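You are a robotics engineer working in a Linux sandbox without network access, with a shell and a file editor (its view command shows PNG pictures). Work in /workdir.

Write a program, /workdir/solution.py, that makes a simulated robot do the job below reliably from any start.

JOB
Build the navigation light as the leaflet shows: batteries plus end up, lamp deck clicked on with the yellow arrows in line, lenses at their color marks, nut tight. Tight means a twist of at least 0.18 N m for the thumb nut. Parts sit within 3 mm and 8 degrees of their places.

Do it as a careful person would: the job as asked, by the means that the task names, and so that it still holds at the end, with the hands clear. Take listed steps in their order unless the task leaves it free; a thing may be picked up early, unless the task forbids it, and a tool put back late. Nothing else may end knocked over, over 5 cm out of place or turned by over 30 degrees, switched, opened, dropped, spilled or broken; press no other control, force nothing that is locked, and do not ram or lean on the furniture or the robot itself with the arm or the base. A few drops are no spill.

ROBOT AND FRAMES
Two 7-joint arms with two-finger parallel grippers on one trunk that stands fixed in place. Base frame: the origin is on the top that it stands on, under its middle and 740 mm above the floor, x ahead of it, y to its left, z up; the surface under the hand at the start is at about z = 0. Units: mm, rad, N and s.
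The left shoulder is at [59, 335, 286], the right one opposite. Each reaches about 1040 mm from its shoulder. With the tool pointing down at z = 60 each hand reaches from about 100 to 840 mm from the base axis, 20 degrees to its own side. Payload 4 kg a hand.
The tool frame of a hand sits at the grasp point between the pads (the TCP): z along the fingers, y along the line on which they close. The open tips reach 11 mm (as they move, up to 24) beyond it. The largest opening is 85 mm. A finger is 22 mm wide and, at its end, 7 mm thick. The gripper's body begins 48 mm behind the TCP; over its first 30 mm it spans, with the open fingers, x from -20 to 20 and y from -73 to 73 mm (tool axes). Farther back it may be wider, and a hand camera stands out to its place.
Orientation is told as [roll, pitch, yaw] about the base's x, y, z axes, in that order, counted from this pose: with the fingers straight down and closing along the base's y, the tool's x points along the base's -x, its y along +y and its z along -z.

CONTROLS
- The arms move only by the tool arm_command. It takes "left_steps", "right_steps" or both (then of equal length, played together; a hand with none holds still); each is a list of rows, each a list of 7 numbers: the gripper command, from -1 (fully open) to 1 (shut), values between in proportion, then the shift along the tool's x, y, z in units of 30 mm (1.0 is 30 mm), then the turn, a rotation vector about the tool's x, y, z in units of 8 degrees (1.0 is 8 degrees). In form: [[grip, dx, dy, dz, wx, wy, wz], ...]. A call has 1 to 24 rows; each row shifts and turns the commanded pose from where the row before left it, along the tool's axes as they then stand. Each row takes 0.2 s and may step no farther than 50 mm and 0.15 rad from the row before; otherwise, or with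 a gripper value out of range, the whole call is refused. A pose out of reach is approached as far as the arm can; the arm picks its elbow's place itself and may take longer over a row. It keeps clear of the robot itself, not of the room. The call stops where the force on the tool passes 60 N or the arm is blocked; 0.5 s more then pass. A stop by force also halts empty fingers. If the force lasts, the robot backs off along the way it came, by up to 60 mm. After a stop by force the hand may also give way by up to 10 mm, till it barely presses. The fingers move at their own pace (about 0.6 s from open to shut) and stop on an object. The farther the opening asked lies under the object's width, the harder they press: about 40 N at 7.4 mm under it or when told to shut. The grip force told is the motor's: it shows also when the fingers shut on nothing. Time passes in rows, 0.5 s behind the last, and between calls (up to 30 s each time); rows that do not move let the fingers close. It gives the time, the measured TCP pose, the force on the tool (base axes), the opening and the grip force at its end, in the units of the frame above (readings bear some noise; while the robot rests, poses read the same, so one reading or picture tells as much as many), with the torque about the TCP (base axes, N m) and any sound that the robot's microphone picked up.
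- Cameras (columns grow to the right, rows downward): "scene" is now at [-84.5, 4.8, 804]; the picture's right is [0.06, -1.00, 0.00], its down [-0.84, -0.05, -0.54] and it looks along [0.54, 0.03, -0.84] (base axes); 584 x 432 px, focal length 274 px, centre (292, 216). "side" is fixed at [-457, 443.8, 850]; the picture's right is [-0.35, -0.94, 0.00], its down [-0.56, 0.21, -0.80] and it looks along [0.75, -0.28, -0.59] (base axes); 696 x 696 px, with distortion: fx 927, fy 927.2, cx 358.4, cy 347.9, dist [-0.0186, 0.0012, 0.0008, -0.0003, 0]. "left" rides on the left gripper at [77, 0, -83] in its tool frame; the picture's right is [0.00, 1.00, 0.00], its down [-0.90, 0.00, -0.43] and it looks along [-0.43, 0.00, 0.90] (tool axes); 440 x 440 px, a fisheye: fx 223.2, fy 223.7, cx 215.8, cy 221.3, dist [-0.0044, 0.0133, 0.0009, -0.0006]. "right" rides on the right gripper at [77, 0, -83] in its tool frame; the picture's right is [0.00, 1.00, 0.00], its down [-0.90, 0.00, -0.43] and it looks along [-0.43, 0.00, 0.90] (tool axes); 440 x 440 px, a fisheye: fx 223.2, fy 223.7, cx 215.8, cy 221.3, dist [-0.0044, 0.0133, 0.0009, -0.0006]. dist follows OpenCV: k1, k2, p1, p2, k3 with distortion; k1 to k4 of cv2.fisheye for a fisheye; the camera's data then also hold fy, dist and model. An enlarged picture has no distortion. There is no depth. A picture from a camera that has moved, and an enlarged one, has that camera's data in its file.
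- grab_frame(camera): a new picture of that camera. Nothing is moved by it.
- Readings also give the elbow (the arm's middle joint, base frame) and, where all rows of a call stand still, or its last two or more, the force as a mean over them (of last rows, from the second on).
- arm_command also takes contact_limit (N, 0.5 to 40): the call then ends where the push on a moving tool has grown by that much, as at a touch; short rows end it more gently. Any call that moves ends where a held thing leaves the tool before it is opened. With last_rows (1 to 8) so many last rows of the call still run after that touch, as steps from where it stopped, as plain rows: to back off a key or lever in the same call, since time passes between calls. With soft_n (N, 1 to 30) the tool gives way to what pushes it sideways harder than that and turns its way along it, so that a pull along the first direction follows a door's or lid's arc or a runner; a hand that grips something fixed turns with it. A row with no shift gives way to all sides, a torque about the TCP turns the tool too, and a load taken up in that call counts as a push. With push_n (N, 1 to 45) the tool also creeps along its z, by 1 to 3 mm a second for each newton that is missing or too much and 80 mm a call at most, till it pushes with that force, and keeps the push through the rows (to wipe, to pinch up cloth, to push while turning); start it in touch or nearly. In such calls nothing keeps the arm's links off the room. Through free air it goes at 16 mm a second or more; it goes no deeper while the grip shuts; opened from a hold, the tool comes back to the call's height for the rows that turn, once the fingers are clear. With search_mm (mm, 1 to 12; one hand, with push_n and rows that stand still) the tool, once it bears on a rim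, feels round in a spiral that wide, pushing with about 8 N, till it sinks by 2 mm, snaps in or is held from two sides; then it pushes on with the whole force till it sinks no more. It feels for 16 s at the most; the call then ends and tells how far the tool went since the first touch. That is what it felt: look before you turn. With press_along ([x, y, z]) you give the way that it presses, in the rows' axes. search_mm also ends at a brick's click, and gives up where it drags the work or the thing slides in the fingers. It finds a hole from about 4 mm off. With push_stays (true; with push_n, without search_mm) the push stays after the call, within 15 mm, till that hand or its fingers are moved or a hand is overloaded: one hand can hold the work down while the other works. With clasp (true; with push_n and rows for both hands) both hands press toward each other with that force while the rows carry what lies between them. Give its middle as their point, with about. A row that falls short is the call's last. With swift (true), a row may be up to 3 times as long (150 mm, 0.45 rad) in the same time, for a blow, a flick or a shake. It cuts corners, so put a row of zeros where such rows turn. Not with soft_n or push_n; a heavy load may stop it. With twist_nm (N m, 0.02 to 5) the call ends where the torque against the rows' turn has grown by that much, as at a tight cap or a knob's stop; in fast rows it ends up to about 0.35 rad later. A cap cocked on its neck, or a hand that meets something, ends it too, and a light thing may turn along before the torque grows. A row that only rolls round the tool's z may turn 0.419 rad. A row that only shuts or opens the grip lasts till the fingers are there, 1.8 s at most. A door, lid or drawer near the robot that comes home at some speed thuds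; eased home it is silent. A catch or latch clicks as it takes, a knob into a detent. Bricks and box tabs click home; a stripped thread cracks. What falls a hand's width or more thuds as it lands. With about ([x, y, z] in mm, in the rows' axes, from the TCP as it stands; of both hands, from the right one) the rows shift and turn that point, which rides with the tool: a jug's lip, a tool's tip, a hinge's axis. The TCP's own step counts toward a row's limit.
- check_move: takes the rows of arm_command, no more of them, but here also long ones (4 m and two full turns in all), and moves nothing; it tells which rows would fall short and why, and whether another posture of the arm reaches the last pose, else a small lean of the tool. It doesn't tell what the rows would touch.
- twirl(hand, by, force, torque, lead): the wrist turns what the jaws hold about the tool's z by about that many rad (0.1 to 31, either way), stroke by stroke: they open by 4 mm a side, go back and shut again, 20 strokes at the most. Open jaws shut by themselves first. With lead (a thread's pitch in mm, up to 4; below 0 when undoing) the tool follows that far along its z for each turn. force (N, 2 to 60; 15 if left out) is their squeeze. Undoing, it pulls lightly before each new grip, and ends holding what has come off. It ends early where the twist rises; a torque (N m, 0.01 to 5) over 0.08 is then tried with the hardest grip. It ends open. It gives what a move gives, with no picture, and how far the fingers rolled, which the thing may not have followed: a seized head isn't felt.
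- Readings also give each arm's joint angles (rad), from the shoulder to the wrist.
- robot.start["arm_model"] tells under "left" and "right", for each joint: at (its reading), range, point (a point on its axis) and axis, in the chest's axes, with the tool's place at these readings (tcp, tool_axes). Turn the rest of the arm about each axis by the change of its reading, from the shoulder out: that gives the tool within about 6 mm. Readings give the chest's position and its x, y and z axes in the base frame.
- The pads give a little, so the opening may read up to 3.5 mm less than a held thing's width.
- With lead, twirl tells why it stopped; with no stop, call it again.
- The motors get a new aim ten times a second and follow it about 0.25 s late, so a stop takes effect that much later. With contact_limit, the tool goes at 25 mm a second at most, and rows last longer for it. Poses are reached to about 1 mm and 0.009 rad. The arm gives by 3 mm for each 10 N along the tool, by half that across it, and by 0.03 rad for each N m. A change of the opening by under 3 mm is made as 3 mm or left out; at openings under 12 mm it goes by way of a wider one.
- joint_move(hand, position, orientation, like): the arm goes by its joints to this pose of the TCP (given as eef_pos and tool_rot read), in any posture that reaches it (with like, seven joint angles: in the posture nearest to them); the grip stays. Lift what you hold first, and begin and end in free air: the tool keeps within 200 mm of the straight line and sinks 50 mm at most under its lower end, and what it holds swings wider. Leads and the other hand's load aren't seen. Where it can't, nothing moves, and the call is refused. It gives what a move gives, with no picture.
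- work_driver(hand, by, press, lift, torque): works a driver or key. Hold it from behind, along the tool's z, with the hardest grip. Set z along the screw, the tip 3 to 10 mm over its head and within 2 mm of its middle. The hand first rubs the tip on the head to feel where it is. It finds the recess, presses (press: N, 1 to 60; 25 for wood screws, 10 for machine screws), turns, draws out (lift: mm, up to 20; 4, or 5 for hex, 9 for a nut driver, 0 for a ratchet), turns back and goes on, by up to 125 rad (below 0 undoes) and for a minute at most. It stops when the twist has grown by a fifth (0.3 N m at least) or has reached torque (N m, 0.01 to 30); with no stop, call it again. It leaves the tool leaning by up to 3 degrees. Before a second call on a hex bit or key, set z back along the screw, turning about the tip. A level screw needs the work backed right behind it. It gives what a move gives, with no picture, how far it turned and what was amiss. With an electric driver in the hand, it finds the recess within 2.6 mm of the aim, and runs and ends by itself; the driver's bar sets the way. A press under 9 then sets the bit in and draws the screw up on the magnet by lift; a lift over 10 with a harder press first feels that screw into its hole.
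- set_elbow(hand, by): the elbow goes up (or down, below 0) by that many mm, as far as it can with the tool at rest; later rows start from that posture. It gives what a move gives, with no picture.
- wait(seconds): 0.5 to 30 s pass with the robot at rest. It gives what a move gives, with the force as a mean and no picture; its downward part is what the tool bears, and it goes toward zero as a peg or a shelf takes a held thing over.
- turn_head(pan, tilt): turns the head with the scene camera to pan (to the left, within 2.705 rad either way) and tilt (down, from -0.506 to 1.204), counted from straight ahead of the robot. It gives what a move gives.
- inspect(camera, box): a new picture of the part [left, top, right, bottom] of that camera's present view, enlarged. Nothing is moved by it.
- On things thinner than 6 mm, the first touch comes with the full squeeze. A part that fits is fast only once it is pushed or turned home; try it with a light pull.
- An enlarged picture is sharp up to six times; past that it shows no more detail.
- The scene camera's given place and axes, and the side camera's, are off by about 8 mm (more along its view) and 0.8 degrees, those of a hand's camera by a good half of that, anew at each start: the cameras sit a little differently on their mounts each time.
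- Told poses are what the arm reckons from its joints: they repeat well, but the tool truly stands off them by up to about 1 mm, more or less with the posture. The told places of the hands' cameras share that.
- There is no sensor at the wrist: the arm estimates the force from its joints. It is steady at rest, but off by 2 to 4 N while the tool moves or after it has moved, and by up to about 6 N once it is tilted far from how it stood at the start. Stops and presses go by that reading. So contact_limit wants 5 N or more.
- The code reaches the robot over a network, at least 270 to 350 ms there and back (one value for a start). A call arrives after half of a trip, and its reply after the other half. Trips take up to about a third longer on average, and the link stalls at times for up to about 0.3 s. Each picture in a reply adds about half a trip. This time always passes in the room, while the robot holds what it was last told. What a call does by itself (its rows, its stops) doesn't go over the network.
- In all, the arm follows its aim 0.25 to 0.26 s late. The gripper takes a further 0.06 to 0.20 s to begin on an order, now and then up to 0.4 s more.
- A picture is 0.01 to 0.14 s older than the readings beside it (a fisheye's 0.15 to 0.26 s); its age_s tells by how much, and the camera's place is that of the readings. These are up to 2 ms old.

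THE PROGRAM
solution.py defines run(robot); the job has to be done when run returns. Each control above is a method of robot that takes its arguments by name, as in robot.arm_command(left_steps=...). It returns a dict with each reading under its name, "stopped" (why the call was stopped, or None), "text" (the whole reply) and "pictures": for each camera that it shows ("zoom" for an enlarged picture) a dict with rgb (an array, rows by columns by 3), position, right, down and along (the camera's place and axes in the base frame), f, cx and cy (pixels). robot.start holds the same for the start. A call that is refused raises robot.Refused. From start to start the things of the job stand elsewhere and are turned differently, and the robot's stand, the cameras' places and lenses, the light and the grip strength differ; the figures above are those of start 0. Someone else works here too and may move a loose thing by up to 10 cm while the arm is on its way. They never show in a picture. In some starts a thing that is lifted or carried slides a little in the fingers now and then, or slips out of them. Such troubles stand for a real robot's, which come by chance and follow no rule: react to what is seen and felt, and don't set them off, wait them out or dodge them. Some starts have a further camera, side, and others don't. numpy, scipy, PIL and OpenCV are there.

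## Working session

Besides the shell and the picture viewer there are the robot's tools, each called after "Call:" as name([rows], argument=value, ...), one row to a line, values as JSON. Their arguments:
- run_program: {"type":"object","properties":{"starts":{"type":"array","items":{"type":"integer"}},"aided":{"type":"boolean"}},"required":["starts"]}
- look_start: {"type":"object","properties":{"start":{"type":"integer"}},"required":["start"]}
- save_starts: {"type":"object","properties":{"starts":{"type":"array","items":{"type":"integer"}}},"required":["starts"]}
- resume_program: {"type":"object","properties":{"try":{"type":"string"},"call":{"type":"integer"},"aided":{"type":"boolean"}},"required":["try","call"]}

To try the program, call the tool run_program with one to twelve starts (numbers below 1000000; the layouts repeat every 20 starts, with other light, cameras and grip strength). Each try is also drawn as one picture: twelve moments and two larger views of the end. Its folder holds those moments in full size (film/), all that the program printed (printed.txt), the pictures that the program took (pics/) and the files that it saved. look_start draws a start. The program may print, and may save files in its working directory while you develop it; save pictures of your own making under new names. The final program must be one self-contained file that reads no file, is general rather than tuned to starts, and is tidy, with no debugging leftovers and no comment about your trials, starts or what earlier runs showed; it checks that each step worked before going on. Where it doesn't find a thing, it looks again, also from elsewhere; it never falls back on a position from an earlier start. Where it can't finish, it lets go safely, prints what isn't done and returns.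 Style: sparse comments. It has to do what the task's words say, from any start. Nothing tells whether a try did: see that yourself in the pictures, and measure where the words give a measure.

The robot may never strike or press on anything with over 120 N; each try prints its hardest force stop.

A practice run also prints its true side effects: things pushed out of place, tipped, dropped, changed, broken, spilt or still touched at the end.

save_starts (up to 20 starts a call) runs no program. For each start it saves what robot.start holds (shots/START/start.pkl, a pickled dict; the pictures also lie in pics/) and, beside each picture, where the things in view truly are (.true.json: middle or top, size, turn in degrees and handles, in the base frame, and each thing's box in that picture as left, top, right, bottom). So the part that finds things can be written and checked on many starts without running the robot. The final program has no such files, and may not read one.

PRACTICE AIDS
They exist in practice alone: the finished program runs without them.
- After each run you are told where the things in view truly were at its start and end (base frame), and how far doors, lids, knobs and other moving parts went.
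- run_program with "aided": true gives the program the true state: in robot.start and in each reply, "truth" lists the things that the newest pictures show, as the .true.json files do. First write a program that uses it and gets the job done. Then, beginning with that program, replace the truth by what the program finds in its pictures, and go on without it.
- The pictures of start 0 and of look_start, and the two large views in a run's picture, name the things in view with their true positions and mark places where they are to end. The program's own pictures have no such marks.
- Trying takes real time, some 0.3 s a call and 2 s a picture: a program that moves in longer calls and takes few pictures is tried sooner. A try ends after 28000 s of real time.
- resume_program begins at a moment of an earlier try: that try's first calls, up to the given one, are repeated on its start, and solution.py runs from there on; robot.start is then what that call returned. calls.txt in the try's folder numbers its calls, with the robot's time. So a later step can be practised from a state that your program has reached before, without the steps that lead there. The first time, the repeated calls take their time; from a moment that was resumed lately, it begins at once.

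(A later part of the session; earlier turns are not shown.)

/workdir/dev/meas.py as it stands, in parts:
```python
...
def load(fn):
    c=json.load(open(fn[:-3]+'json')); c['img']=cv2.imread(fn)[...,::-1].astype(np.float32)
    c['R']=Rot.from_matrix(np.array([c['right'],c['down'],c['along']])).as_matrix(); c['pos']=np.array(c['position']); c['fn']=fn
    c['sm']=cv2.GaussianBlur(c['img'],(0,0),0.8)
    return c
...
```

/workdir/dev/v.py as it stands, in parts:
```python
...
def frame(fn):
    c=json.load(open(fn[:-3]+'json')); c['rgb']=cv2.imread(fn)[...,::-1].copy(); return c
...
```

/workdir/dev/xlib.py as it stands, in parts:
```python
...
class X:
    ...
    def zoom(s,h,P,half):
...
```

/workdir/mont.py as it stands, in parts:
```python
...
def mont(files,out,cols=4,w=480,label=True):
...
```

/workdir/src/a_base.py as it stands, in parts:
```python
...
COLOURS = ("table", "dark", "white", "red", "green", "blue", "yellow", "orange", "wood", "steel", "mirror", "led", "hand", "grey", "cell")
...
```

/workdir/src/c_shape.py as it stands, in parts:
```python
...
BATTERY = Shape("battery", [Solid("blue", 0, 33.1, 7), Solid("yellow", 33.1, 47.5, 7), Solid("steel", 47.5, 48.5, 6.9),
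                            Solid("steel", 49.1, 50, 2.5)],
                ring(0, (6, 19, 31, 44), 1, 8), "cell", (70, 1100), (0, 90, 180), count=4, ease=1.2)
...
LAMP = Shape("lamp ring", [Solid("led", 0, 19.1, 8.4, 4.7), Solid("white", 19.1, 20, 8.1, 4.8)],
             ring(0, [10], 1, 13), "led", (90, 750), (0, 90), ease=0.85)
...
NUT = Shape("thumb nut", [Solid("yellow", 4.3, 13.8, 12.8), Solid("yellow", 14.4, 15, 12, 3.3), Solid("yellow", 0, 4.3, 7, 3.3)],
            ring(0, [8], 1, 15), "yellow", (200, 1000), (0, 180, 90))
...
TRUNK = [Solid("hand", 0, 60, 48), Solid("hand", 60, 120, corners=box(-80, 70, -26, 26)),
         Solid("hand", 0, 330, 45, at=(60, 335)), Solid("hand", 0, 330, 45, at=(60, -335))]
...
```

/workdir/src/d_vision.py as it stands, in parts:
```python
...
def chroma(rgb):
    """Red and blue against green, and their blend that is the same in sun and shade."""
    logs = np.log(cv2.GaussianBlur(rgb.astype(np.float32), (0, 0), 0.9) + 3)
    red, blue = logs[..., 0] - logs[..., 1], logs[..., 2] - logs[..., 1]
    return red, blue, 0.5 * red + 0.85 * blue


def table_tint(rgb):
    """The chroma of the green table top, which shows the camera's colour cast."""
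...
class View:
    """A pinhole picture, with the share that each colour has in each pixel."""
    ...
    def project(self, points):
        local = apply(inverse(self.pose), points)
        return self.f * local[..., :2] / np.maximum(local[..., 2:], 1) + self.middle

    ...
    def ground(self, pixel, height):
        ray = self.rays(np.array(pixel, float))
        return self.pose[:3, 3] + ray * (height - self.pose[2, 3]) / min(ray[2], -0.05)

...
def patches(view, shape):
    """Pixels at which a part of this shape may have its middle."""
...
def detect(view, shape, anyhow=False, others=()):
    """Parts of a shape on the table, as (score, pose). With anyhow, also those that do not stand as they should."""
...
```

```bash
cd /workdir; cat dev/dbg.py dev/v.py dev/t1.py; cat runs/015_start2/log.txt; cat runs/015_start2/calls.txt | head -100; ls runs runs/015_start2
```

```text
import time as _time
_T0=_time.time()
np.set_printoptions(precision=2,suppress=True,linewidth=200)
def note(*a):
    with open('log.txt','a') as f: print(*a,file=f)
def P4(T):
    return 'None' if T is None else '(%.1f %.1f %.1f|y%.1f t%.1f)'%(*T[:3,3],heading(T[:3,0])/DEG,tilt(T)/DEG)
def REL(frame,a,b):
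    d=inverse(frame)@b@inverse(a)@frame
    return '[%.1f %.1f %.1f|%.1f %.1f %.1f]'%(*d[:3,3],*Rotation.from_matrix(d[:3,:3]).as_rotvec()/DEG)
def TRUE(rig,part):
    tr=[t for t in rig.state.get('truth') or [] if t['name'].replace('light ','').replace(' segment','') in part.name]
    if not tr: return ''
    t=min(tr,key=lambda t:np.linalg.norm(part.middle-t['centre']))
    return f"TRUE d{np.round(part.middle-t['centre'],1)} y{t['yaw']} t{t['tilt']}"
CALLS=[0]
def note_call(rig,control,a,r):
    CALLS[0]+=1
    if control in('inspect','grab_frame','turn_head'): return
    h=a.get('hand') or ('left' if 'left_steps' in a else 'right' if 'right_steps' in a else getattr(rig,'_h','right')); rig._h=h
    t=rig.state
    extra=[l for l in r['text'].split('\n') if not l.startswith(('left_','right_','chest','head','clock','left joints','right joints','stopped in','truth'))]
    o={k:v for k,v in a.items() if k not in('left_steps','right_steps','hand','position','orientation','like')}
    note(f"  #{CALLS[0]} [{t['clock']}] {control[:5]} {h[0]} {o or ''} p{t[h+'_eef_pos']} r{t[h+'_tool_rot']} F{t[h+'_ft_force']} Tz{t[h+'_torque'][2]} w{t[h+'_grip_width']}/{t[h+'_grip_force']}",'STOP:'+r['stopped'][:110] if r['stopped'] else '',' | '.join(extra)[:400])
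def show(view,parts,what,others=()):
    s=1.5
    im=cv2.resize(np.ascontiguousarray(view.rgb[...,::-1]),None,fx=s,fy=s,interpolation=cv2.INTER_CUBIC)
    for p in parts:
        if p.pose is None: continue
        P,nr,off,st,idl=view.edges(*p.body,[o for o in others if o[1] is not p.pose],.8)
        for u,o,w in zip(view.project(P),off,st/np.maximum(idl,1e-3)):
            cv2.circle(im,tuple(int(x) for x in np.round(((u+.5)*s-.5)*8)),9,(255,255,0) if w>.4 and abs(o)<1.5 else (255,0,255),-1,cv2.LINE_AA,3)
    cv2.imwrite(f'o{view.tag}_{what}.jpg',im)
import pickle as _pickle, base64 as _b64
def save(job):
    d=dict(parts=[(p.name,p.pose,p.sharpness) for p in job.parts],built=[(s.name,seat) for s,seat in job.built],mounts=job.mounts,tints=job.tints,
           room=(job.room.low,job.room.high,job.room.leaflet),opening=job.opening,aim=job.aim,calls=CALLS[0],model=MODEL0[0],
           frames={k:{kk:(vv.shape if kk=='rgb' else vv) for kk,vv in f.items()} for k,f in job.frames.items()})
    _pickle.dump(d,open(f'state_{CALLS[0]:03d}.pkl','wb')); note('STATE',CALLS[0],len(job.built))
MODEL0=[None]
_init=Rig.__init__
def _patched(self,robot):
    if RESUME:
        d=_pickle.loads(_b64.b64decode(RESUME)); robot.start['arm_model']=d['model']; robot.start.setdefault('pictures',{})
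    MODEL0[0]=robot.start['arm_model']; _init(self,robot)
Rig.__init__=_patched
def restore(job):
    d=_pickle.loads(_b64.b64decode(RESUME)); by={s.name:s for s in SHAPES}
    job.parts=[]
    for n,pose,sh in d['parts']:
        p=Part(by[n]); p.pose,p.sharpness=pose,sh; job.parts.append(p)
        if n=='base': job.base=p
    job.built=[(by[n],seat) for n,seat in d['built']]
    if job.built: job.base.shape=BASE.joined(job.built)
    job.mounts,job.tints,job.opening,job.aim=d['mounts'],d['tints'],d['opening'],d['aim']; CALLS[0]=d['calls']
    job.room.low,job.room.high,job.room.leaflet=d['room']
    job.frames={k:{kk:(np.zeros(vv,'u1') if kk=='rgb' else vv) for kk,vv in f.items()} for k,f in d['frames'].items()}
import sys,json,glob,time; sys.path.insert(0,'/workdir'); import mont
for f in ('a_base','b_arm','c_shape','d_vision'): exec(compile(open(f'/workdir/src/{f}.py').read(),f'/workdir/src/{f}.py','exec'))
np.set_printoptions(precision=2,suppress=True,linewidth=170)
def frame(fn):
    c=json.load(open(fn[:-3]+'json')); c['rgb']=cv2.imread(fn)[...,::-1].copy(); return c
def M(m): return shift(*m[:3])@turn(*-np.array(m[3:])/1000)
ML=M([-2.79,-2.8,-2.89,-1.49,6.0,-1.3]); MR=M([2.78,-4.68,-3.86,11.82,-2.03,1.88])
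def draw(view,items,s=2,others=()):
    im=cv2.resize(view.rgb[...,::-1].copy(),None,fx=s,fy=s,interpolation=cv2.INTER_CUBIC)
    for solids,pose,txt in items:
        P,nr,off,st,idl=view.edges(solids,pose,others,.8)
        uv=view.project(P)
        for u,o,w in zip(uv,off,st/np.maximum(idl,1e-3)):
            cv2.circle(im,tuple(np.round(((u+.5)*s-.5)*8).astype(int)),10,(255,255,0) if w>.4 and abs(o)<1.5 else (255,0,255),-1,cv2.LINE_AA,3)
        if txt and len(uv): cv2.putText(im,txt,tuple((uv.min(0)*s).astype(int)),0,.6,(0,255,255),2)
    return im
from v import *
ims=[]
for s in range(20,26):
    fs=sorted(glob.glob(f'/workdir/runs/009_start{s}/pics/*zoom.png')); tr=json.load(open(f'/workdir/runs/009_start{s}/truth.json'))
    tint=table_tint(frame(fs[1])['rgb']); t0=time.time(); out=[]
    v=View(frame(glob.glob(f'/workdir/runs/009_start{s}/pics/00[1-9]_scene.png')[0]),np.eye(4),tint); Lf=find_leaflet(v)
    t=[t for t in tr if 'leaflet' in t['name']][0]; T=shift(*t['centre'][:2])@turn(z=(t['yaw']-90)*DEG)@shift(96.5)
    print(s,'leaflet',(inverse(T)@Lf)[:2,3],round(heading((inverse(T)@Lf)[:2,0])/DEG,1),round(time.time()-t0,1))
    for k,f in enumerate(fs):
        v=View(frame(f),np.eye(4),tint,[(LEAFLET,Lf@turn(x=np.pi/2)),(TRUNK,np.eye(4))]); items=[]
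        for sh in SHAPES:
            for sc,T in detect(v,sh):
                c=apply(T,sh.centre); t=min(tr,key=lambda t:np.linalg.norm(c[:2]-t['centre'][:2])); d=np.linalg.norm(c[:2]-t['centre'][:2])
                ok=d<45 and t['name'].replace('light ','').replace(' segment','') in sh.name
                out.append((sh.name,ok,round(float(sc),2),'' if ok else t['name'][:6] if d<60 else str(c[:2].astype(int)))); items.append((sh.solids,T,f'{sh.name[:6]} {sc:.2f}'))
        if k==1 or (k==4 and s in(20,22)): ims.append(draw(v,items))
    print(s,np.round(tint,2),round(time.time()-t0,1))
    print('  '+'; '.join(f"{sh.name} {' '.join(str(o[2]) for o in out if o[0]==sh.name and o[1])} "+''.join(f'!{o[2]}{o[3]} ' for o in out if o[0]==sh.name and not o[1]) for sh in SHAPES))
mont.mont(ims[:4],'/workdir/m.png',2,980)
  #1 [1.5] arm_c l  p[491.4, 231.1, 431.0] r[-0.002, -0.002, 0.002] F[-1.7, 1.5, 1.8] Tz-0.11 w85.3/0.1  
  #2 [2.9] arm_c r  p[435.3, -145.7, 430.7] r[0.002, -0.002, 0.0] F[0.7, -0.6, -1.3] Tz0.16 w85.3/0.0  
  #3 [6.2] joint l  p[510.6, 327.9, 644.2] r[-0.748, -0.3, 1.26] F[1.4, -1.5, 0.3] Tz0.36 w85.3/0.2  
  #4 [9.1] joint r  p[510.8, -328.8, 643.7] r[0.744, -0.298, -1.262] F[-0.8, -1.2, -0.6] Tz0.04 w85.3/0.1  
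leaflet (568.0 -93.0 0.0|y177.3 t0.0)
   seen lid 0.94 s0.19 (288.0 -178.3 0.0|y0.0 t0.0) was None
   seen base 0.93 s0.20 (288.7 114.7 0.0|y50.3 t0.0) was None
   seen green lens 0.91 s0.19 (524.5 211.3 0.0|y37.9 t0.0) was None
   seen cell block 0.87 s0.20 (427.9 169.2 0.0|y89.5 t0.0) was None
   seen battery 0.85 s0.20 (277.0 217.1 -0.0|y-0.0 t0.0) was None
   seen thumb nut 0.84 s0.21 (432.2 -264.3 -0.0|y0.0 t0.0) was None
   seen seal ring 0.78 s0.20 (451.0 -15.9 0.0|y0.0 t0.0) was None
   seen lamp deck 0.75 s0.20 (205.8 -147.9 30.4|y-135.3 t88.5) was None
   seen red lens 0.74 s0.21 (518.5 55.0 0.0|y126.9 t0.0) was None
   seen battery 0.66 s0.20 (258.6 -89.5 0.0|y0.0 t0.0) was None
   seen white lens 0.65 s0.20 (493.8 310.6 -0.0|y-92.6 t0.0) was None
   seen battery 0.63 s0.20 (556.6 395.4 -0.0|y-0.0 t0.0) was None
   seen lamp ring 0.60 s0.18 (301.1 -12.8 0.0|y0.0 t0.0) was None
  #14 [22.9] joint l  p[338.2, 114.5, 211.8] r[0.0, -0.005, -0.002] F[-0.6, 1.6, -0.3] Tz-0.02 w85.3/0.0  
   seen lid 0.92 s0.38 (290.0 -167.0 -0.0|y0.0 t0.0) was (288.0 -178.3 0.0|y0.0 t0.0)
   seen green lens 0.84 s0.28 (514.9 218.0 -0.0|y35.0 t0.0) was (524.5 211.3 0.0|y37.9 t0.0)
   seen lamp deck 0.71 s0.51 (209.7 -137.4 30.4|y-133.0 t88.5) was (205.8 -147.9 30.4|y-135.3 t88.5)
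   seen red lens 0.67 s0.30 (475.6 93.9 0.0|y-57.7 t0.0) was (518.5 55.0 0.0|y126.9 t0.0)
   seen battery 0.62 s0.42 (259.9 -81.6 -0.0|y0.0 t0.0) was (258.6 -89.5 0.0|y0.0 t0.0)
   seen thumb nut 0.56 s0.31 (430.9 -248.2 -0.0|y0.0 t0.0) was (432.2 -264.3 -0.0|y0.0 t0.0)
   measure base 0.99 (286.4 119.0 -0.0|y50.2 t0.0) was (287.1 119.8 0.0|y52.0 t0.0) TRUE d[3.1 4.8 0.3] y-40.0 t0
  #17 [29.1] joint l  p[294.9, 124.4, 92.4] r[0.002, 0.004, 0.522] F[-1.4, 0.8, 0.4] Tz-0.02 w85.3/0.1  
  #19 [40.9] joint l  p[232.8, 74.1, 82.1] r[0.003, 0.002, -2.449] F[-3.3, 0.9, -1.2] Tz0.04 w85.3/0.0  
  #21 [42.9] joint l  p[274.7, 102.5, 132.5] r[0.002, -0.003, -2.18] F[1.1, -1.1, -0.6] Tz-0.12 w85.3/0.0  
  #23 [46.3] joint l  p[263.2, -9.3, 171.9] r[0.002, 0.002, -1.749] F[-2.1, 1.8, -0.1] Tz0.02 w85.3/0.0  
calibrated left q0.78 (282.5 115.0 -0.0|y50.0 t0.0) [((0.04), (0.82)), ((0.02), (0.78)), ((0.11), (0.81)), ((0.24), (0.8)), ((0.12), (0.75))] [-2.82 -2.05 -3.44] [ 3.33 -6.09  0.31]
  #25 [51.1] joint l  p[511.1, 329.2, 643.9] r[0.742, -0.304, -1.26] F[0.4, 0.8, -0.8] Tz0.25 w85.3/0.1  
  #26 [54.6] joint r  p[327.4, 94.2, 212.2] r[-0.003, -0.003, -0.44] F[0.8, -0.5, -0.1] Tz0.41 w85.3/0.1  
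   seen green lens 0.85 s0.30 (513.1 204.2 0.0|y42.4 t0.0) was (508.7 218.2 -0.0|y35.0 t0.0)
   seen cell block 0.85 s0.33 (421.4 163.9 -0.0|y89.8 t0.0) was (424.0 173.5 0.0|y-90.2 t0.0)
   seen red lens 0.68 s0.29 (510.7 53.3 0.0|y126.8 t0.0) was (469.4 94.1 0.0|y-57.7 t0.0)
   seen lamp ring 0.68 s0.34 (300.7 -19.3 0.0|y0.0 t0.0) was (301.9 -10.7 -0.0|y-0.0 t0.0)
   seen battery 0.57 s0.36 (257.6 -90.7 -0.0|y-0.0 t0.0) was (259.9 -81.6 -0.0|y0.0 t0.0)
   measure base 0.97 (285.0 110.9 -0.0|y50.1 t0.0) was (282.5 115.0 -0.0|y50.0 t0.0) TRUE d[-1.5 -0.   0.2] y-40.0 t0
  #29 [61.3] joint r  p[293.7, 115.6, 92.3] r[-0.002, 0.005, 0.52] F[0.4, 0.2, 0.1] Tz0.19 w85.3/0.1  
  #31 [71.5] joint r  p[231.2, 65.8, 82.3] r[-0.002, 0.0, -2.442] F[-0.1, -0.2, 0.0] Tz0.17 w85.3/0.1  
  #33 [73.7] joint r  p[267.9, 101.0, 132.6] r[-0.004, 0.002, -2.62] F[-0.2, -1.5, -0.4] Tz0.07 w85.3/0.0  
  #35 [78.1] joint r  p[262.4, -17.2, 172.0] r[0.004, -0.002, -1.745] F[0.2, 0.1, 0.1] Tz0.1 w85.3/0.0  
calibrated right q0.78 (284.2 115.2 -0.0|y50.0 t0.0) [((0.04), (0.8)), ((0.08), (0.75)), ((0.19), (0.8)), ((0.07), (0.81)), ((0.21), (0.75))] [ 2.78 -4.51 -3.76] [-10.93   3.02  -1.49]
search battery None
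  #37 [82.6] joint r  p[511.2, -329.2, 643.6] r[0.354, 0.719, -2.629] F[-0.6, 0.1, -0.5] Tz0.09 w85.3/0.0  
  #46 [95.7] joint l  p[292.8, 375.6, 230.0] r[0.0, -0.003, -0.524] F[-2.6, 0.3, 0.1] Tz0.06 w85.3/0.1  
   seen red lens 0.72 s0.23 (491.0 102.5 0.0|y-89.5 t0.0) was (510.7 53.3 0.0|y126.8 t0.0)
   seen green lens 0.67 s0.24 (509.8 210.0 0.0|y44.6 t0.0) was (513.1 204.2 0.0|y42.4 t0.0)
  #48 [100.8] joint l  p[468.7, 67.9, 312.2] r[0.047, -0.209, -1.048] F[-0.2, 0.3, 0.7] Tz-0.08 w85.3/0.0  
  #49 [103.7] joint l  p[249.6, -348.6, 229.3] r[0.005, -0.433, -1.571] F[-2.5, -0.4, -0.1] Tz0.28 w85.3/0.1  
   seen thumb nut 0.75 s0.56 (426.6 -257.6 -0.0|y0.0 t0.0) was (430.9 -248.2 -0.0|y0.0 t0.0)
  #51 [108.3] joint l  p[250.0, 90.7, 230.3] r[-0.004, -0.002, -1.569] F[-0.1, -0.6, 0.8] Tz0.01 w85.3/0.0  
   seen red lens 0.74 s0.33 (510.6 55.7 -0.0|y128.0 t0.0) was (491.0 102.5 0.0|y-89.5 t0.0)
  #53 [113.6] joint l  p[206.6, -165.2, 229.8] r[0.002, 0.003, -2.621] F[-1.5, 0.6, 0.6] Tz-0.08 w85.3/0.1  
   seen lid 0.91 s0.36 (284.0 -175.6 0.0|y-0.0 t0.0) was (290.0 -167.0 -0.0|y0.0 t0.0)
   seen lamp ring 0.69 s0.42 (296.3 -6.9 0.0|y-0.0 t0.0) was (296.3 -18.1 0.0|y-0.0 t0.0)
  #55 [120.2] joint l  p[479.7, 350.5, 230.4] r[0.0, -0.002, -1.576] F[-1.6, 1.2, 2.2] Tz0.02 w85.3/0.1  
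   seen lamp ring 0.66 s0.27 (245.1 188.6 -0.0|y-0.0 t0.0) was (296.3 -6.9 0.0|y-0.0 t0.0)
  #57 [125.4] joint l  p[429.8, -303.4, 208.1] r[0.436, -0.003, -3.142] F[-1.2, 0.0, 0.8] Tz0.1 w85.3/0.1  
   seen battery 0.61 s0.54 (362.4 -10.3 6.9|y-60.7 t90.0) was None
STATE 58 0
pick battery right True cost 1.24 tool (274.5 213.7 59.0|y-40.0 t0.0) goal (285.4 101.5 10.0|y-85.0 t0.0)
  #59 [130.0] joint l  p[510.3, 329.5, 643.2] r[0.634, 0.504, -2.155] F[-0.2, 0.6, -0.3] Tz0.31 w85.3/0.1  
  #60 [133.9] joint r  p[274.2, 214.2, 143.9] r[0.001, 0.0, -0.698] F[1.9, 0.2, 0.5] Tz0.04 w85.3/0.0  
  #61 [135.3] arm_c r  p[274.5, 214.2, 143.6] r[0.001, 0.0, -0.698] F[0.9, 0.4, -0.4] Tz0.15 w32.3/0.0  
   seen cell block 0.89 s0.71 (479.8 223.9 0.0|y177.8 t0.0) was (419.7 167.3 0.0|y-90.0 t0.0)
   seen lamp ring 0.55 s0.90 (282.0 207.3 0.0|y0.0 t0.0) was (245.1 188.6 -0.0|y-0.0 t0.0)
   measure battery 0.88 (272.2 215.9 -0.0|y-0.0 t0.0) was (269.9 217.6 -0.0|y0.0 t0.0) TRUE d[-1.1  1.6 -0. ] y-79.0 t0
pick battery right True cost 0.13 tool (276.8 212.0 59.0|y-40.0 t0.0) goal (285.4 101.5 10.0|y-85.0 t0.0)
  #64 [138.4] arm_c r  p[276.9, 211.3, 144.4] r[0.001, 0.0, -0.698] F[0.6, 0.3, -0.7] Tz0.12 w32.3/0.0  
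   measure battery 0.87 (271.7 215.9 -0.0|y-0.0 t0.0) was (272.2 215.9 -0.0|y-0.0 t0.0) TRUE d[ 1.2 -0.1 -0. ] y-79.0 t0
  #66 [140.3] arm_c r  p[276.8, 211.5, 90.3] r[0.0, -0.002, -0.698] F[0.2, -1.0, 0.2] Tz0.08 w32.3/0.2  
  #67 [142.5] arm_c r {'contact_limit': 9} p[275.9, 211.1, 58.8] r[0.001, 0.0, -0.698] F[1.4, -0.8, 1.1] Tz0.26 w32.3/0.1  
  #68 [143.9] arm_c r  p[275.7, 212.5, 59.5] r[0.003, 0.0, -0.698] F[0.8, -1.1, 1.2] Tz0.19 w13.9/43.3  
  #69 [145.5] arm_c r  p[276.3, 212.0, 130.7] r[0.0, 0.0, -0.698] F[0.2, -0.5, 0.3] Tz0.36 w13.9/42.3  
  #70 [148.4] joint r  p[288.3, 69.9, 131.3] r[0.003, 0.0, -1.483] F[-0.1, -0.7, -0.3] Tz0.27 w13.9/42.4  
   measure base 0.97 (284.2 115.3 -0.0|y49.9 t0.0) was (284.2 115.2 -0.0|y50.0 t0.0) TRUE d[0.2 0.2 0.2] y-40.0 t0
   grip battery q0.86 [-0.1 0.2 -0.1|-0.0 -0.1 0.1] loose q0.87 [0.1 0.1 -0.6|0.1 -0.1 1.9] TRUE d[-0.2 -0.9 -1.2] y-124.0 t1
  #73 [150.8] arm_c r  p[284.7, 96.6, 131.1] r[0.003, 0.0, -1.482] F[0.9, -0.9, -1.2] Tz0.19 w13.9/43.0  
  #74 [152.0] arm_c r  p[285.5, 97.4, 107.4] r[0.003, 0.002, -1.483] F[-0.5, -0.4, 0.4] Tz0.07 w13.9/42.4  
  #75 [154.5] arm_c r {'contact_limit': 7} p[285.0, 96.6, 77.2] r[0.003, 0.0, -1.483] F[-0.7, -0.1, 1.2] Tz0.27 w13.9/42.1 STOP:stopped in row 8 (right hand): the force on the tool changed by as much as was asked; the commanded pose now l 
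   battery height 7.8 off [-0.6   0.09]
  #76 [156.1] arm_c r {'push_n': 10} p[285.0, 96.6, 77.2] r[0.005, 0.002, -1.482] F[-2.1, -3.2, 10.7] Tz0.29 w13.9/42.8  
   battery height 7.8 off [-0.5   0.22]
  #77 [157.7] arm_c r  p[285.0, 96.6, 77.1] r[0.003, 0.002, -1.483] F[0.3, -0.1, 1.3] Tz0.29 w22.4/0.0  
  #78 [159.5] arm_c r  p[285.4, 96.0, 136.9] r[0.005, 0.002, -1.483] F[0.5, -0.8, -1.7] Tz0.15 w22.4/0.1  
   measure base 0.96 (284.1 115.1 -0.0|y49.9 t0.0) was (284.2 115.3 -0.0|y49.9 t0.0) TRUE d[0.2 0.3 0.2] y-40.0 t0
   confirm battery q0.87 (-9.7 -9.2 18.5|y-135.0 t0.4) TRUE d[ 0.9 -0.1  0.5] y-124.0 t0
STATE 80 1
1 1.5 s arm_command
2 2.9 s arm_command
3 6.2 s joint_move
4 9.1 s joint_move
5 10.5 s turn_head
6 10.8 s grab_frame
7 11.3 s inspect
8 12.0 s inspect
9 12.5 s inspect
10 13.0 s inspect
11 13.5 s inspect
12 14.0 s inspect
13 14.5 s inspect
14 22.9 s joint_move
15 23.2 s inspect
16 26.1 s inspect
17 29.1 s joint_move
18 29.4 s inspect
19 40.9 s joint_move
20 41.2 s inspect
21 42.9 s joint_move
22 43.2 s inspect
23 46.3 s joint_move
24 46.6 s inspect
25 51.1 s joint_move
26 54.6 s joint_move
27 54.9 s inspect
28 57.2 s inspect
29 61.3 s joint_move
30 61.6 s inspect
31 71.5 s joint_move
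32 71.9 s inspect
33 73.7 s joint_move
34 74.0 s inspect
35 78.1 s joint_move
36 78.4 s inspect
37 82.6 s joint_move
38 83.9 s turn_head
39 84.2 s grab_frame
40 84.7 s inspect
41 85.2 s inspect
42 85.7 s inspect
43 86.1 s inspect
44 86.6 s inspect
45 87.1 s inspect
46 95.7 s joint_move
47 96.0 s inspect
48 100.8 s joint_move
49 103.7 s joint_move
50 104.0 s inspect
51 108.3 s joint_move
52 108.6 s inspect
53 113.6 s joint_move
54 113.9 s inspect
55 120.2 s joint_move
56 120.5 s inspect
57 125.4 s joint_move
58 125.7 s inspect
59 130.0 s joint_move
60 133.9 s joint_move
61 135.3 s arm_command
62 135.7 s inspect
63 137.0 s inspect
64 138.4 s arm_command
65 138.7 s inspect
66 140.3 s arm_command
67 142.5 s arm_command
68 143.9 s arm_command
69 145.5 s arm_command
70 148.4 s joint_move
71 148.7 s inspect
72 149.3 s inspect
73 150.8 s arm_command
74 152.0 s arm_command
75 154.5 s arm_command
76 156.1 s arm_command
77 157.7 s arm_command
78 159.5 s arm_command
79 159.8 s inspect
80 160.4 s inspect
runs:
002_start2
003_start2
004_start2
005_start2
006_start2
007_start2
008_start2
009_start20
009_start21
009_start22
009_start23
009_start24
009_start25
010_start2
011_start2
012_start2
013_start2
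014_start2
015_start2

runs/015_start2:
calls.txt
film
film.png
log.txt
o009_scene_stock.jpg
o015_left_stock.jpg
o016_left_measure.jpg
o027_right_stock.jpg
o028_right_measure.jpg
o041_scene_stock.jpg
o047_left_stock.jpg
o050_left_stock.jpg
o052_left_stock.jpg
o054_left_stock.jpg
o056_left_stock.jpg
o058_left_stock.jpg
o062_right_stock.jpg
o063_right_measure.jpg
o065_right_measure.jpg
o071_right_measure.jpg
o072_right_grip.jpg
o079_right_measure.jpg
o080_right_confirm.jpg
pics
printed.txt
solution.py
state_058.pkl
state_080.pkl
```

View /workdir/runs/015_start2/film.png

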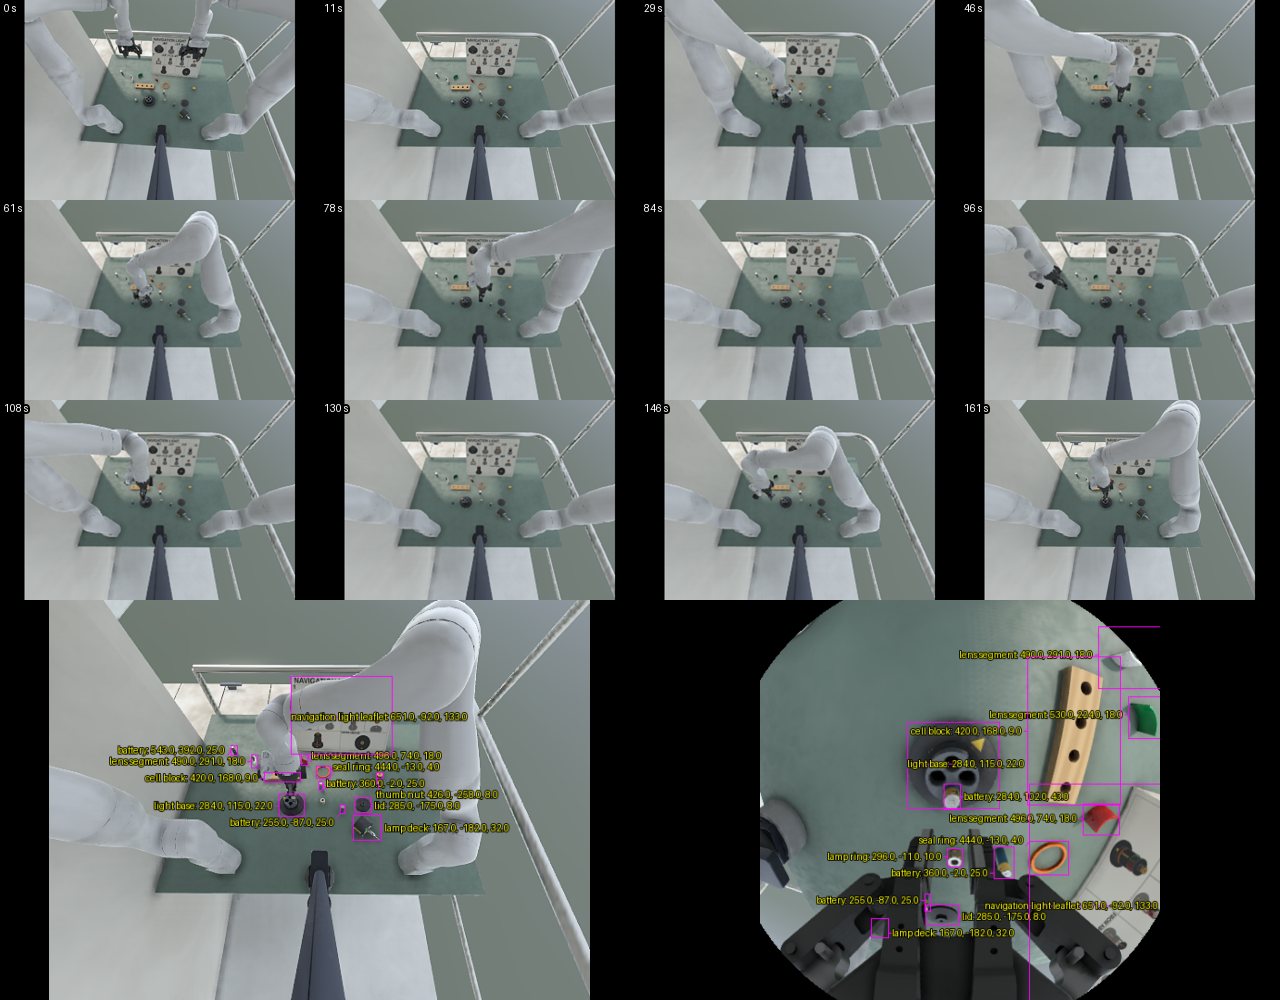

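```bash
cd /workdir/dev; cat > t4.py <<'E'
from v import *
fs=sorted(glob.glob('/workdir/runs/015_start2/pics/0*zoom.png'))[:7]
tint=table_tint(frame(fs[0])['rgb']); print(tint)
for f in fs[1:]:
    fr=frame(f); v=View(fr,np.eye(4),tint,[(TRUNK,np.eye(4))]); print(f[-12:],fr['rgb'].shape,fr['f'])
    for sh in (BATTERY,LAMP,NUT):
        print('  ',sh.name,[v.ground(m,15)[:2].astype(int).tolist() for m in patches(v,sh)],[(round(float(sc),2),T[:2,3].astype(int).tolist()) for sc,T in detect(v,sh)])
E
python t4.py; cat ../shots/2/pics/000_scene.true.json | python -c "
import json,sys
for t in json.load(sys.stdin)['things']: print({k:v for k,v in t.items() if k!='box'})"
```

```text
(np.float32(-0.11609602), np.float32(-0.07133794))
009_zoom.png (432, 584, 3) 849.0
   battery [[257, -87], [175, -143]] [(0.66, [258, -89])]
   lamp ring [[273, -593], [267, -92]] [(0.35, [272, -94])]
   thumb nut [[175, -143]] []
010_zoom.png (432, 584, 3) 794.6
   battery [[423, -261], [275, 216], [175, -143]] [(0.84, [277, 216])]
   lamp ring [[423, -261], [376, -4], [301, -13], [289, 223], [267, -92]] [(0.36, [384, -2]), (0.6, [301, -12]), (0.37, [292, 224]), (0.33, [272, -93])]
   thumb nut [[423, -261], [175, -143]] []
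011_zoom.png (432, 584, 3) 849.0
   battery [[275, 216]] [(0.85, [276, 217])]
   lamp ring [[289, 224]] [(0.37, [291, 226])]
   thumb nut [] []
012_zoom.png (432, 584, 3) 994.7
   battery [[428, -261]] []
   lamp ring [[825, -408], [428, -262], [410, -569]] []
   thumb nut [[428, -261]] [(0.84, [432, -264])]
013_zoom.png (432, 584, 3) 946.0
   battery [[427, -261]] []
   lamp ring [[428, -262], [376, -4], [300, -12], [291, 225]] [(0.34, [384, -5]), (0.56, [300, -12]), (0.49, [290, 226])]
   thumb nut [[427, -261]] [(0.8, [432, -264])]
014_zoom.png (432, 584, 3) 994.7
   battery [[560, 399]] [(0.63, [556, 395])]
   lamp ring [[600, 528], [571, 401], [509, 389], [478, 333]] [(0.31, [583, 410])]
   thumb nut [] []
{'name': 'light base', 'centre': [284.0, 115.0, 22.0], 'size': [100.0, 100.0, 44.0], 'yaw': -40.0, 'tilt': 0, 'foot_top_z': [0.0, 44.0]}
{'name': 'battery', 'centre': [271.0, 216.0, 25.0], 'size': [14.0, 14.0, 50.0], 'yaw': -79.0, 'tilt': 0, 'foot_top_z': [0.0, 50.0]}
{'name': 'battery', 'centre': [543.0, 392.0, 25.0], 'size': [14.0, 14.0, 50.0], 'yaw': -130.0, 'tilt': 0, 'foot_top_z': [0.0, 50.0]}
{'name': 'battery', 'centre': [360.0, -2.0, 25.0], 'size': [14.0, 14.0, 50.0], 'yaw': -171.0, 'tilt': 0, 'foot_top_z': [0.0, 50.0]}
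{'name': 'battery', 'centre': [255.0, -87.0, 25.0], 'size': [14.0, 14.0, 50.0], 'yaw': 13.0, 'tilt': 0, 'foot_top_z': [0.0, 50.0]}
{'name': 'seal ring', 'centre': [444.0, -13.0, 4.0], 'size': [61.0, 61.0, 8.0], 'yaw': 73.0, 'tilt': 0, 'foot_top_z': [0.0, 8.0]}
{'name': 'lamp ring', 'centre': [296.0, -11.0, 10.0], 'size': [18.0, 17.0, 20.0], 'yaw': -86.0, 'tilt': 0, 'foot_top_z': [0.0, 20.0]}
{'name': 'lens segment', 'centre': [496.0, 74.0, 18.0], 'size': [13.0, 44.0, 36.0], 'yaw': 127.0, 'tilt': 0, 'foot_top_z': [0.0, 36.0]}
{'name': 'lens segment', 'centre': [530.0, 224.0, 18.0], 'size': [13.0, 44.0, 36.0], 'yaw': 38.0, 'tilt': 0, 'foot_top_z': [0.0, 36.0]}
{'name': 'lens segment', 'centre': [490.0, 291.0, 18.0], 'size': [17.0, 50.0, 36.0], 'yaw': -69.0, 'tilt': 0, 'foot_top_z': [0.0, 36.0]}
{'name': 'lid', 'centre': [285.0, -175.0, 8.0], 'size': [64.0, 64.0, 16.0], 'yaw': 19.0, 'tilt': 0, 'foot_top_z': [0.0, 17.0]}
{'name': 'lamp deck', 'centre': [167.0, -182.0, 32.0], 'size': [63.0, 63.0, 104.0], 'yaw': -36.0, 'tilt': 89, 'foot_top_z': [-6.0, 69.0]}
{'name': 'thumb nut', 'centre': [426.0, -258.0, 8.0], 'size': [26.0, 26.0, 15.0], 'yaw': -48.0, 'tilt': 0, 'foot_top_z': [0.0, 15.0]}
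{'name': 'cell block', 'centre': [420.0, 168.0, 9.0], 'size': [160.0, 44.0, 18.0], 'yaw': -90.0, 'tilt': 0, 'foot_top_z': [0.0, 18.0]}
{'name': 'navigation light leaflet', 'centre': [651.0, -92.0, 133.0], 'size': [420.0, 193.0, 265.0], 'yaw': -92.0, 'tilt': 0, 'foot_top_z': [0.0, 265.0]}
```

```bash
cd /workdir/dev; cat > t5.py <<'E'
from v import *
fs=sorted(glob.glob('/workdir/runs/015_start2/pics/0*zoom.png'))[:7]
tint=table_tint(frame(fs[0])['rgb'])
ims=[]
for f,P in ((fs[2],(365,-2,25)),(fs[2],(258,-89,25)),(fs[2],(277,216,25)),(fs[6],(556,395,25))):
    fr=frame(f); v=View(fr,np.eye(4),tint); u,w=v.project(np.array(P)).astype(int)
    sl=np.s_[w-28:w+28,u-28:u+28]
    ims.append(cv2.resize(fr['rgb'][sl][...,::-1],(336,336),interpolation=cv2.INTER_NEAREST))
    s=np.dstack([v.share[COLOURS.index(c)][sl] for c in ('blue','table','yellow')])
    ims.append(cv2.resize((s*255).astype('u1'),(336,336),interpolation=cv2.INTER_NEAREST))
    r,b,_=chroma(fr['rgb']); 
    for z in (5,15,25,36,42,48):
        u,w=np.rint(v.project(np.array([P[0]-5,P[1],z]))).astype(int); rr,bb=r[w,u]-tint[0],b[w,u]-tint[1]
        print(P,z,fr['rgb'][w,u],round(np.degrees(np.arctan2(bb,rr))),round(float(np.hypot(rr,bb)),2))
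mont.mont(ims,'/workdir/m.png',4,336)
E
python t5.py
```

```text
(365, -2, 25) 5 [42 54 60] 126 0.18
(365, -2, 25) 15 [42 57 66] 125 0.23
(365, -2, 25) 25 [55 70 80] 116 0.19
(365, -2, 25) 36 [137 117  69] -58 0.51
(365, -2, 25) 42 [131 112  70] -55 0.46
(365, -2, 25) 48 [161 149 130] -18 0.2
(258, -89, 25) 5 [44 58 67] 124 0.24
(258, -89, 25) 15 [63 78 88] 123 0.24
(258, -89, 25) 25 [48 60 68] 108 0.15
(258, -89, 25) 36 [130 111  65] -59 0.54
(258, -89, 25) 42 [126 110  77] -49 0.39
(258, -89, 25) 48 [162 159 154] 8 0.15
(277, 216, 25) 5 [22 42 54] 145 0.51
(277, 216, 25) 15 [28 51 66] 145 0.55
(277, 216, 25) 25 [34 56 70] 139 0.36
(277, 216, 25) 36 [134 110  51] -64 0.69
(277, 216, 25) 42 [121 104  70] -50 0.38
(277, 216, 25) 48 [178 175 169] 8 0.15
(556, 395, 25) 5 [24 43 55] 142 0.48
(556, 395, 25) 15 [33 55 69] 141 0.45
(556, 395, 25) 25 [34 57 70] 144 0.45
(556, 395, 25) 36 [134 111  60] -63 0.66
(556, 395, 25) 42 [133 111  58] -61 0.57
(556, 395, 25) 48 [255 250 241] 11 0.14
```

View /workdir/m.png

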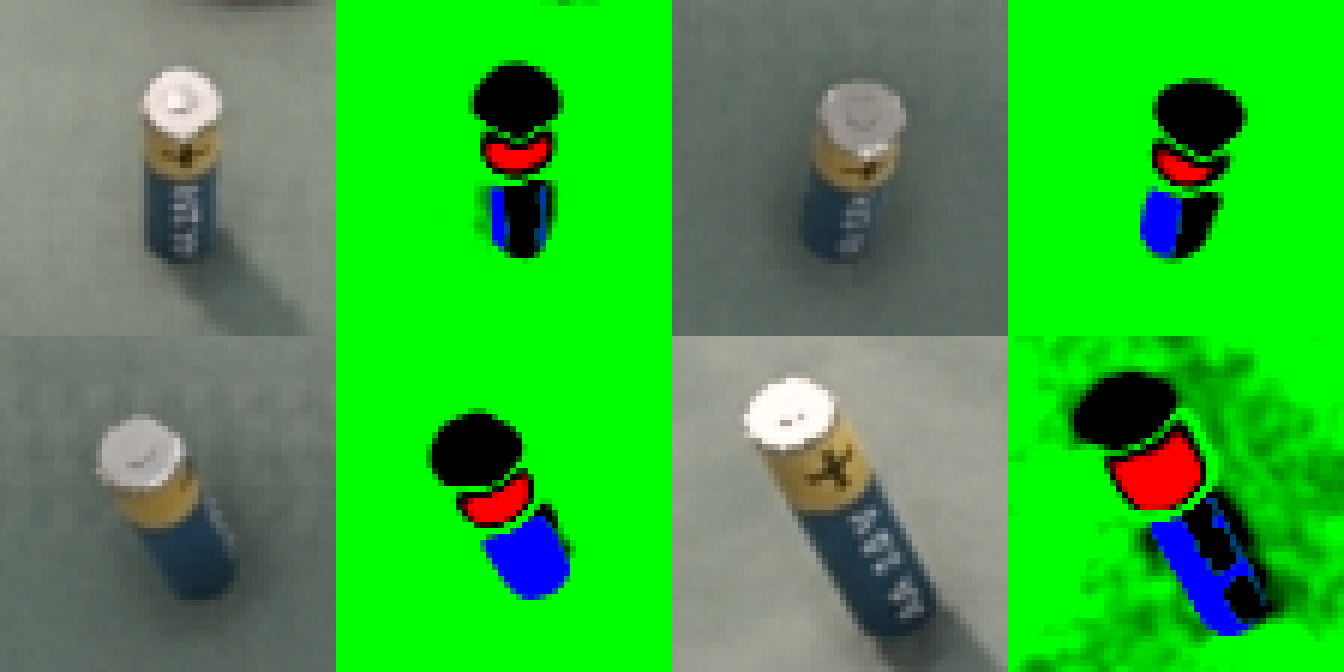

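```bash
cd /workdir; python - <<'E'
import json,collections
c=collections.Counter()
for s in range(20):
    seen={}
    for cam in ('scene','left','right','side'):
        try: th=json.load(open(f'shots/{s}/pics/000_{cam}.true.json'))['things']
        except Exception: continue
        for t in th: seen[(t['name'],tuple(t['centre']))]=t
    for t in seen.values(): c[t['name'],t['tilt'],round(t['foot_top_z'][0])]+=1
    xs=[t['centre'] for t in seen.values() if 'leaflet' not in t['name']]
    import numpy as np; xs=np.array(xs); print(s,len(xs),xs.min(0)[:2],xs.max(0)[:2],[t['centre'][:2] for t in seen.values() if t['name'] in('light base','lamp deck')])
print(c)
E
```

```text
0 14 [ 223. -164.] [756. 161.] [[557.0, 161.0], [223.0, 103.0]]
1 14 [  71. -221.] [433. 430.] [[123.0, 55.0], [168.0, -109.0]]
2 14 [ 167. -258.] [543. 392.] [[284.0, 115.0], [167.0, -182.0]]
3 14 [  59. -257.] [480. 399.] [[147.0, 126.0], [169.0, -98.0]]
4 14 [ 137. -268.] [418. 413.] [[340.0, 55.0], [199.0, -94.0]]
5 14 [  54. -491.] [330. 224.] [[211.0, -99.0], [182.0, -206.0]]
6 14 [  96. -382.] [492. 249.] [[337.0, -116.0], [144.0, -160.0]]
7 14 [  93. -334.] [483. 434.] [[317.0, 42.0], [147.0, -67.0]]
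8 14 [ 147. -368.] [458. 234.] [[340.0, -183.0], [184.0, -186.0]]
9 14 [ 194. -161.] [515. 488.] [[379.0, 75.0], [220.0, 29.0]]
10 14 [ 224. -151.] [488. 446.] [[264.0, -151.0], [251.0, 29.0]]
11 14 [ 123. -293.] [485. 329.] [[332.0, -7.0], [123.0, -134.0]]
12 14 [ 188. -317.] [594. 344.] [[275.0, -317.0], [311.0, -160.0]]
13 14 [  73. -279.] [434. 198.] [[329.0, -84.0], [179.0, -175.0]]
14 14 [  47. -135.] [463. 498.] [[216.0, 106.0], [323.0, -44.0]]
15 14 [  83. -272.] [406. 297.] [[270.0, -2.0], [132.0, -196.0]]
16 14 [  94. -366.] [399. 357.] [[364.0, -65.0], [226.0, -102.0]]
17 14 [ 116. -321.] [420. 309.] [[315.0, -29.0], [116.0, -51.0]]
18 14 [  61. -355.] [434. 401.] [[259.0, -53.0], [61.0, -124.0]]
19 14 [ 120. -348.] [456. 286.] [[340.0, -67.0], [283.0, -218.0]]
Counter({('battery', 0, 0): 80, ('lens segment', 0, 0): 60, ('light base', 0, 0): 20, ('seal ring', 0, 0): 20, ('lamp ring', 0, 0): 20, ('lid', 0, 0): 20, ('lamp deck', 89, -6): 20, ('thumb nut', 0, 0): 20, ('navigation light leaflet', 0, 0): 20, ('cell block', 0, 0): 20})
```

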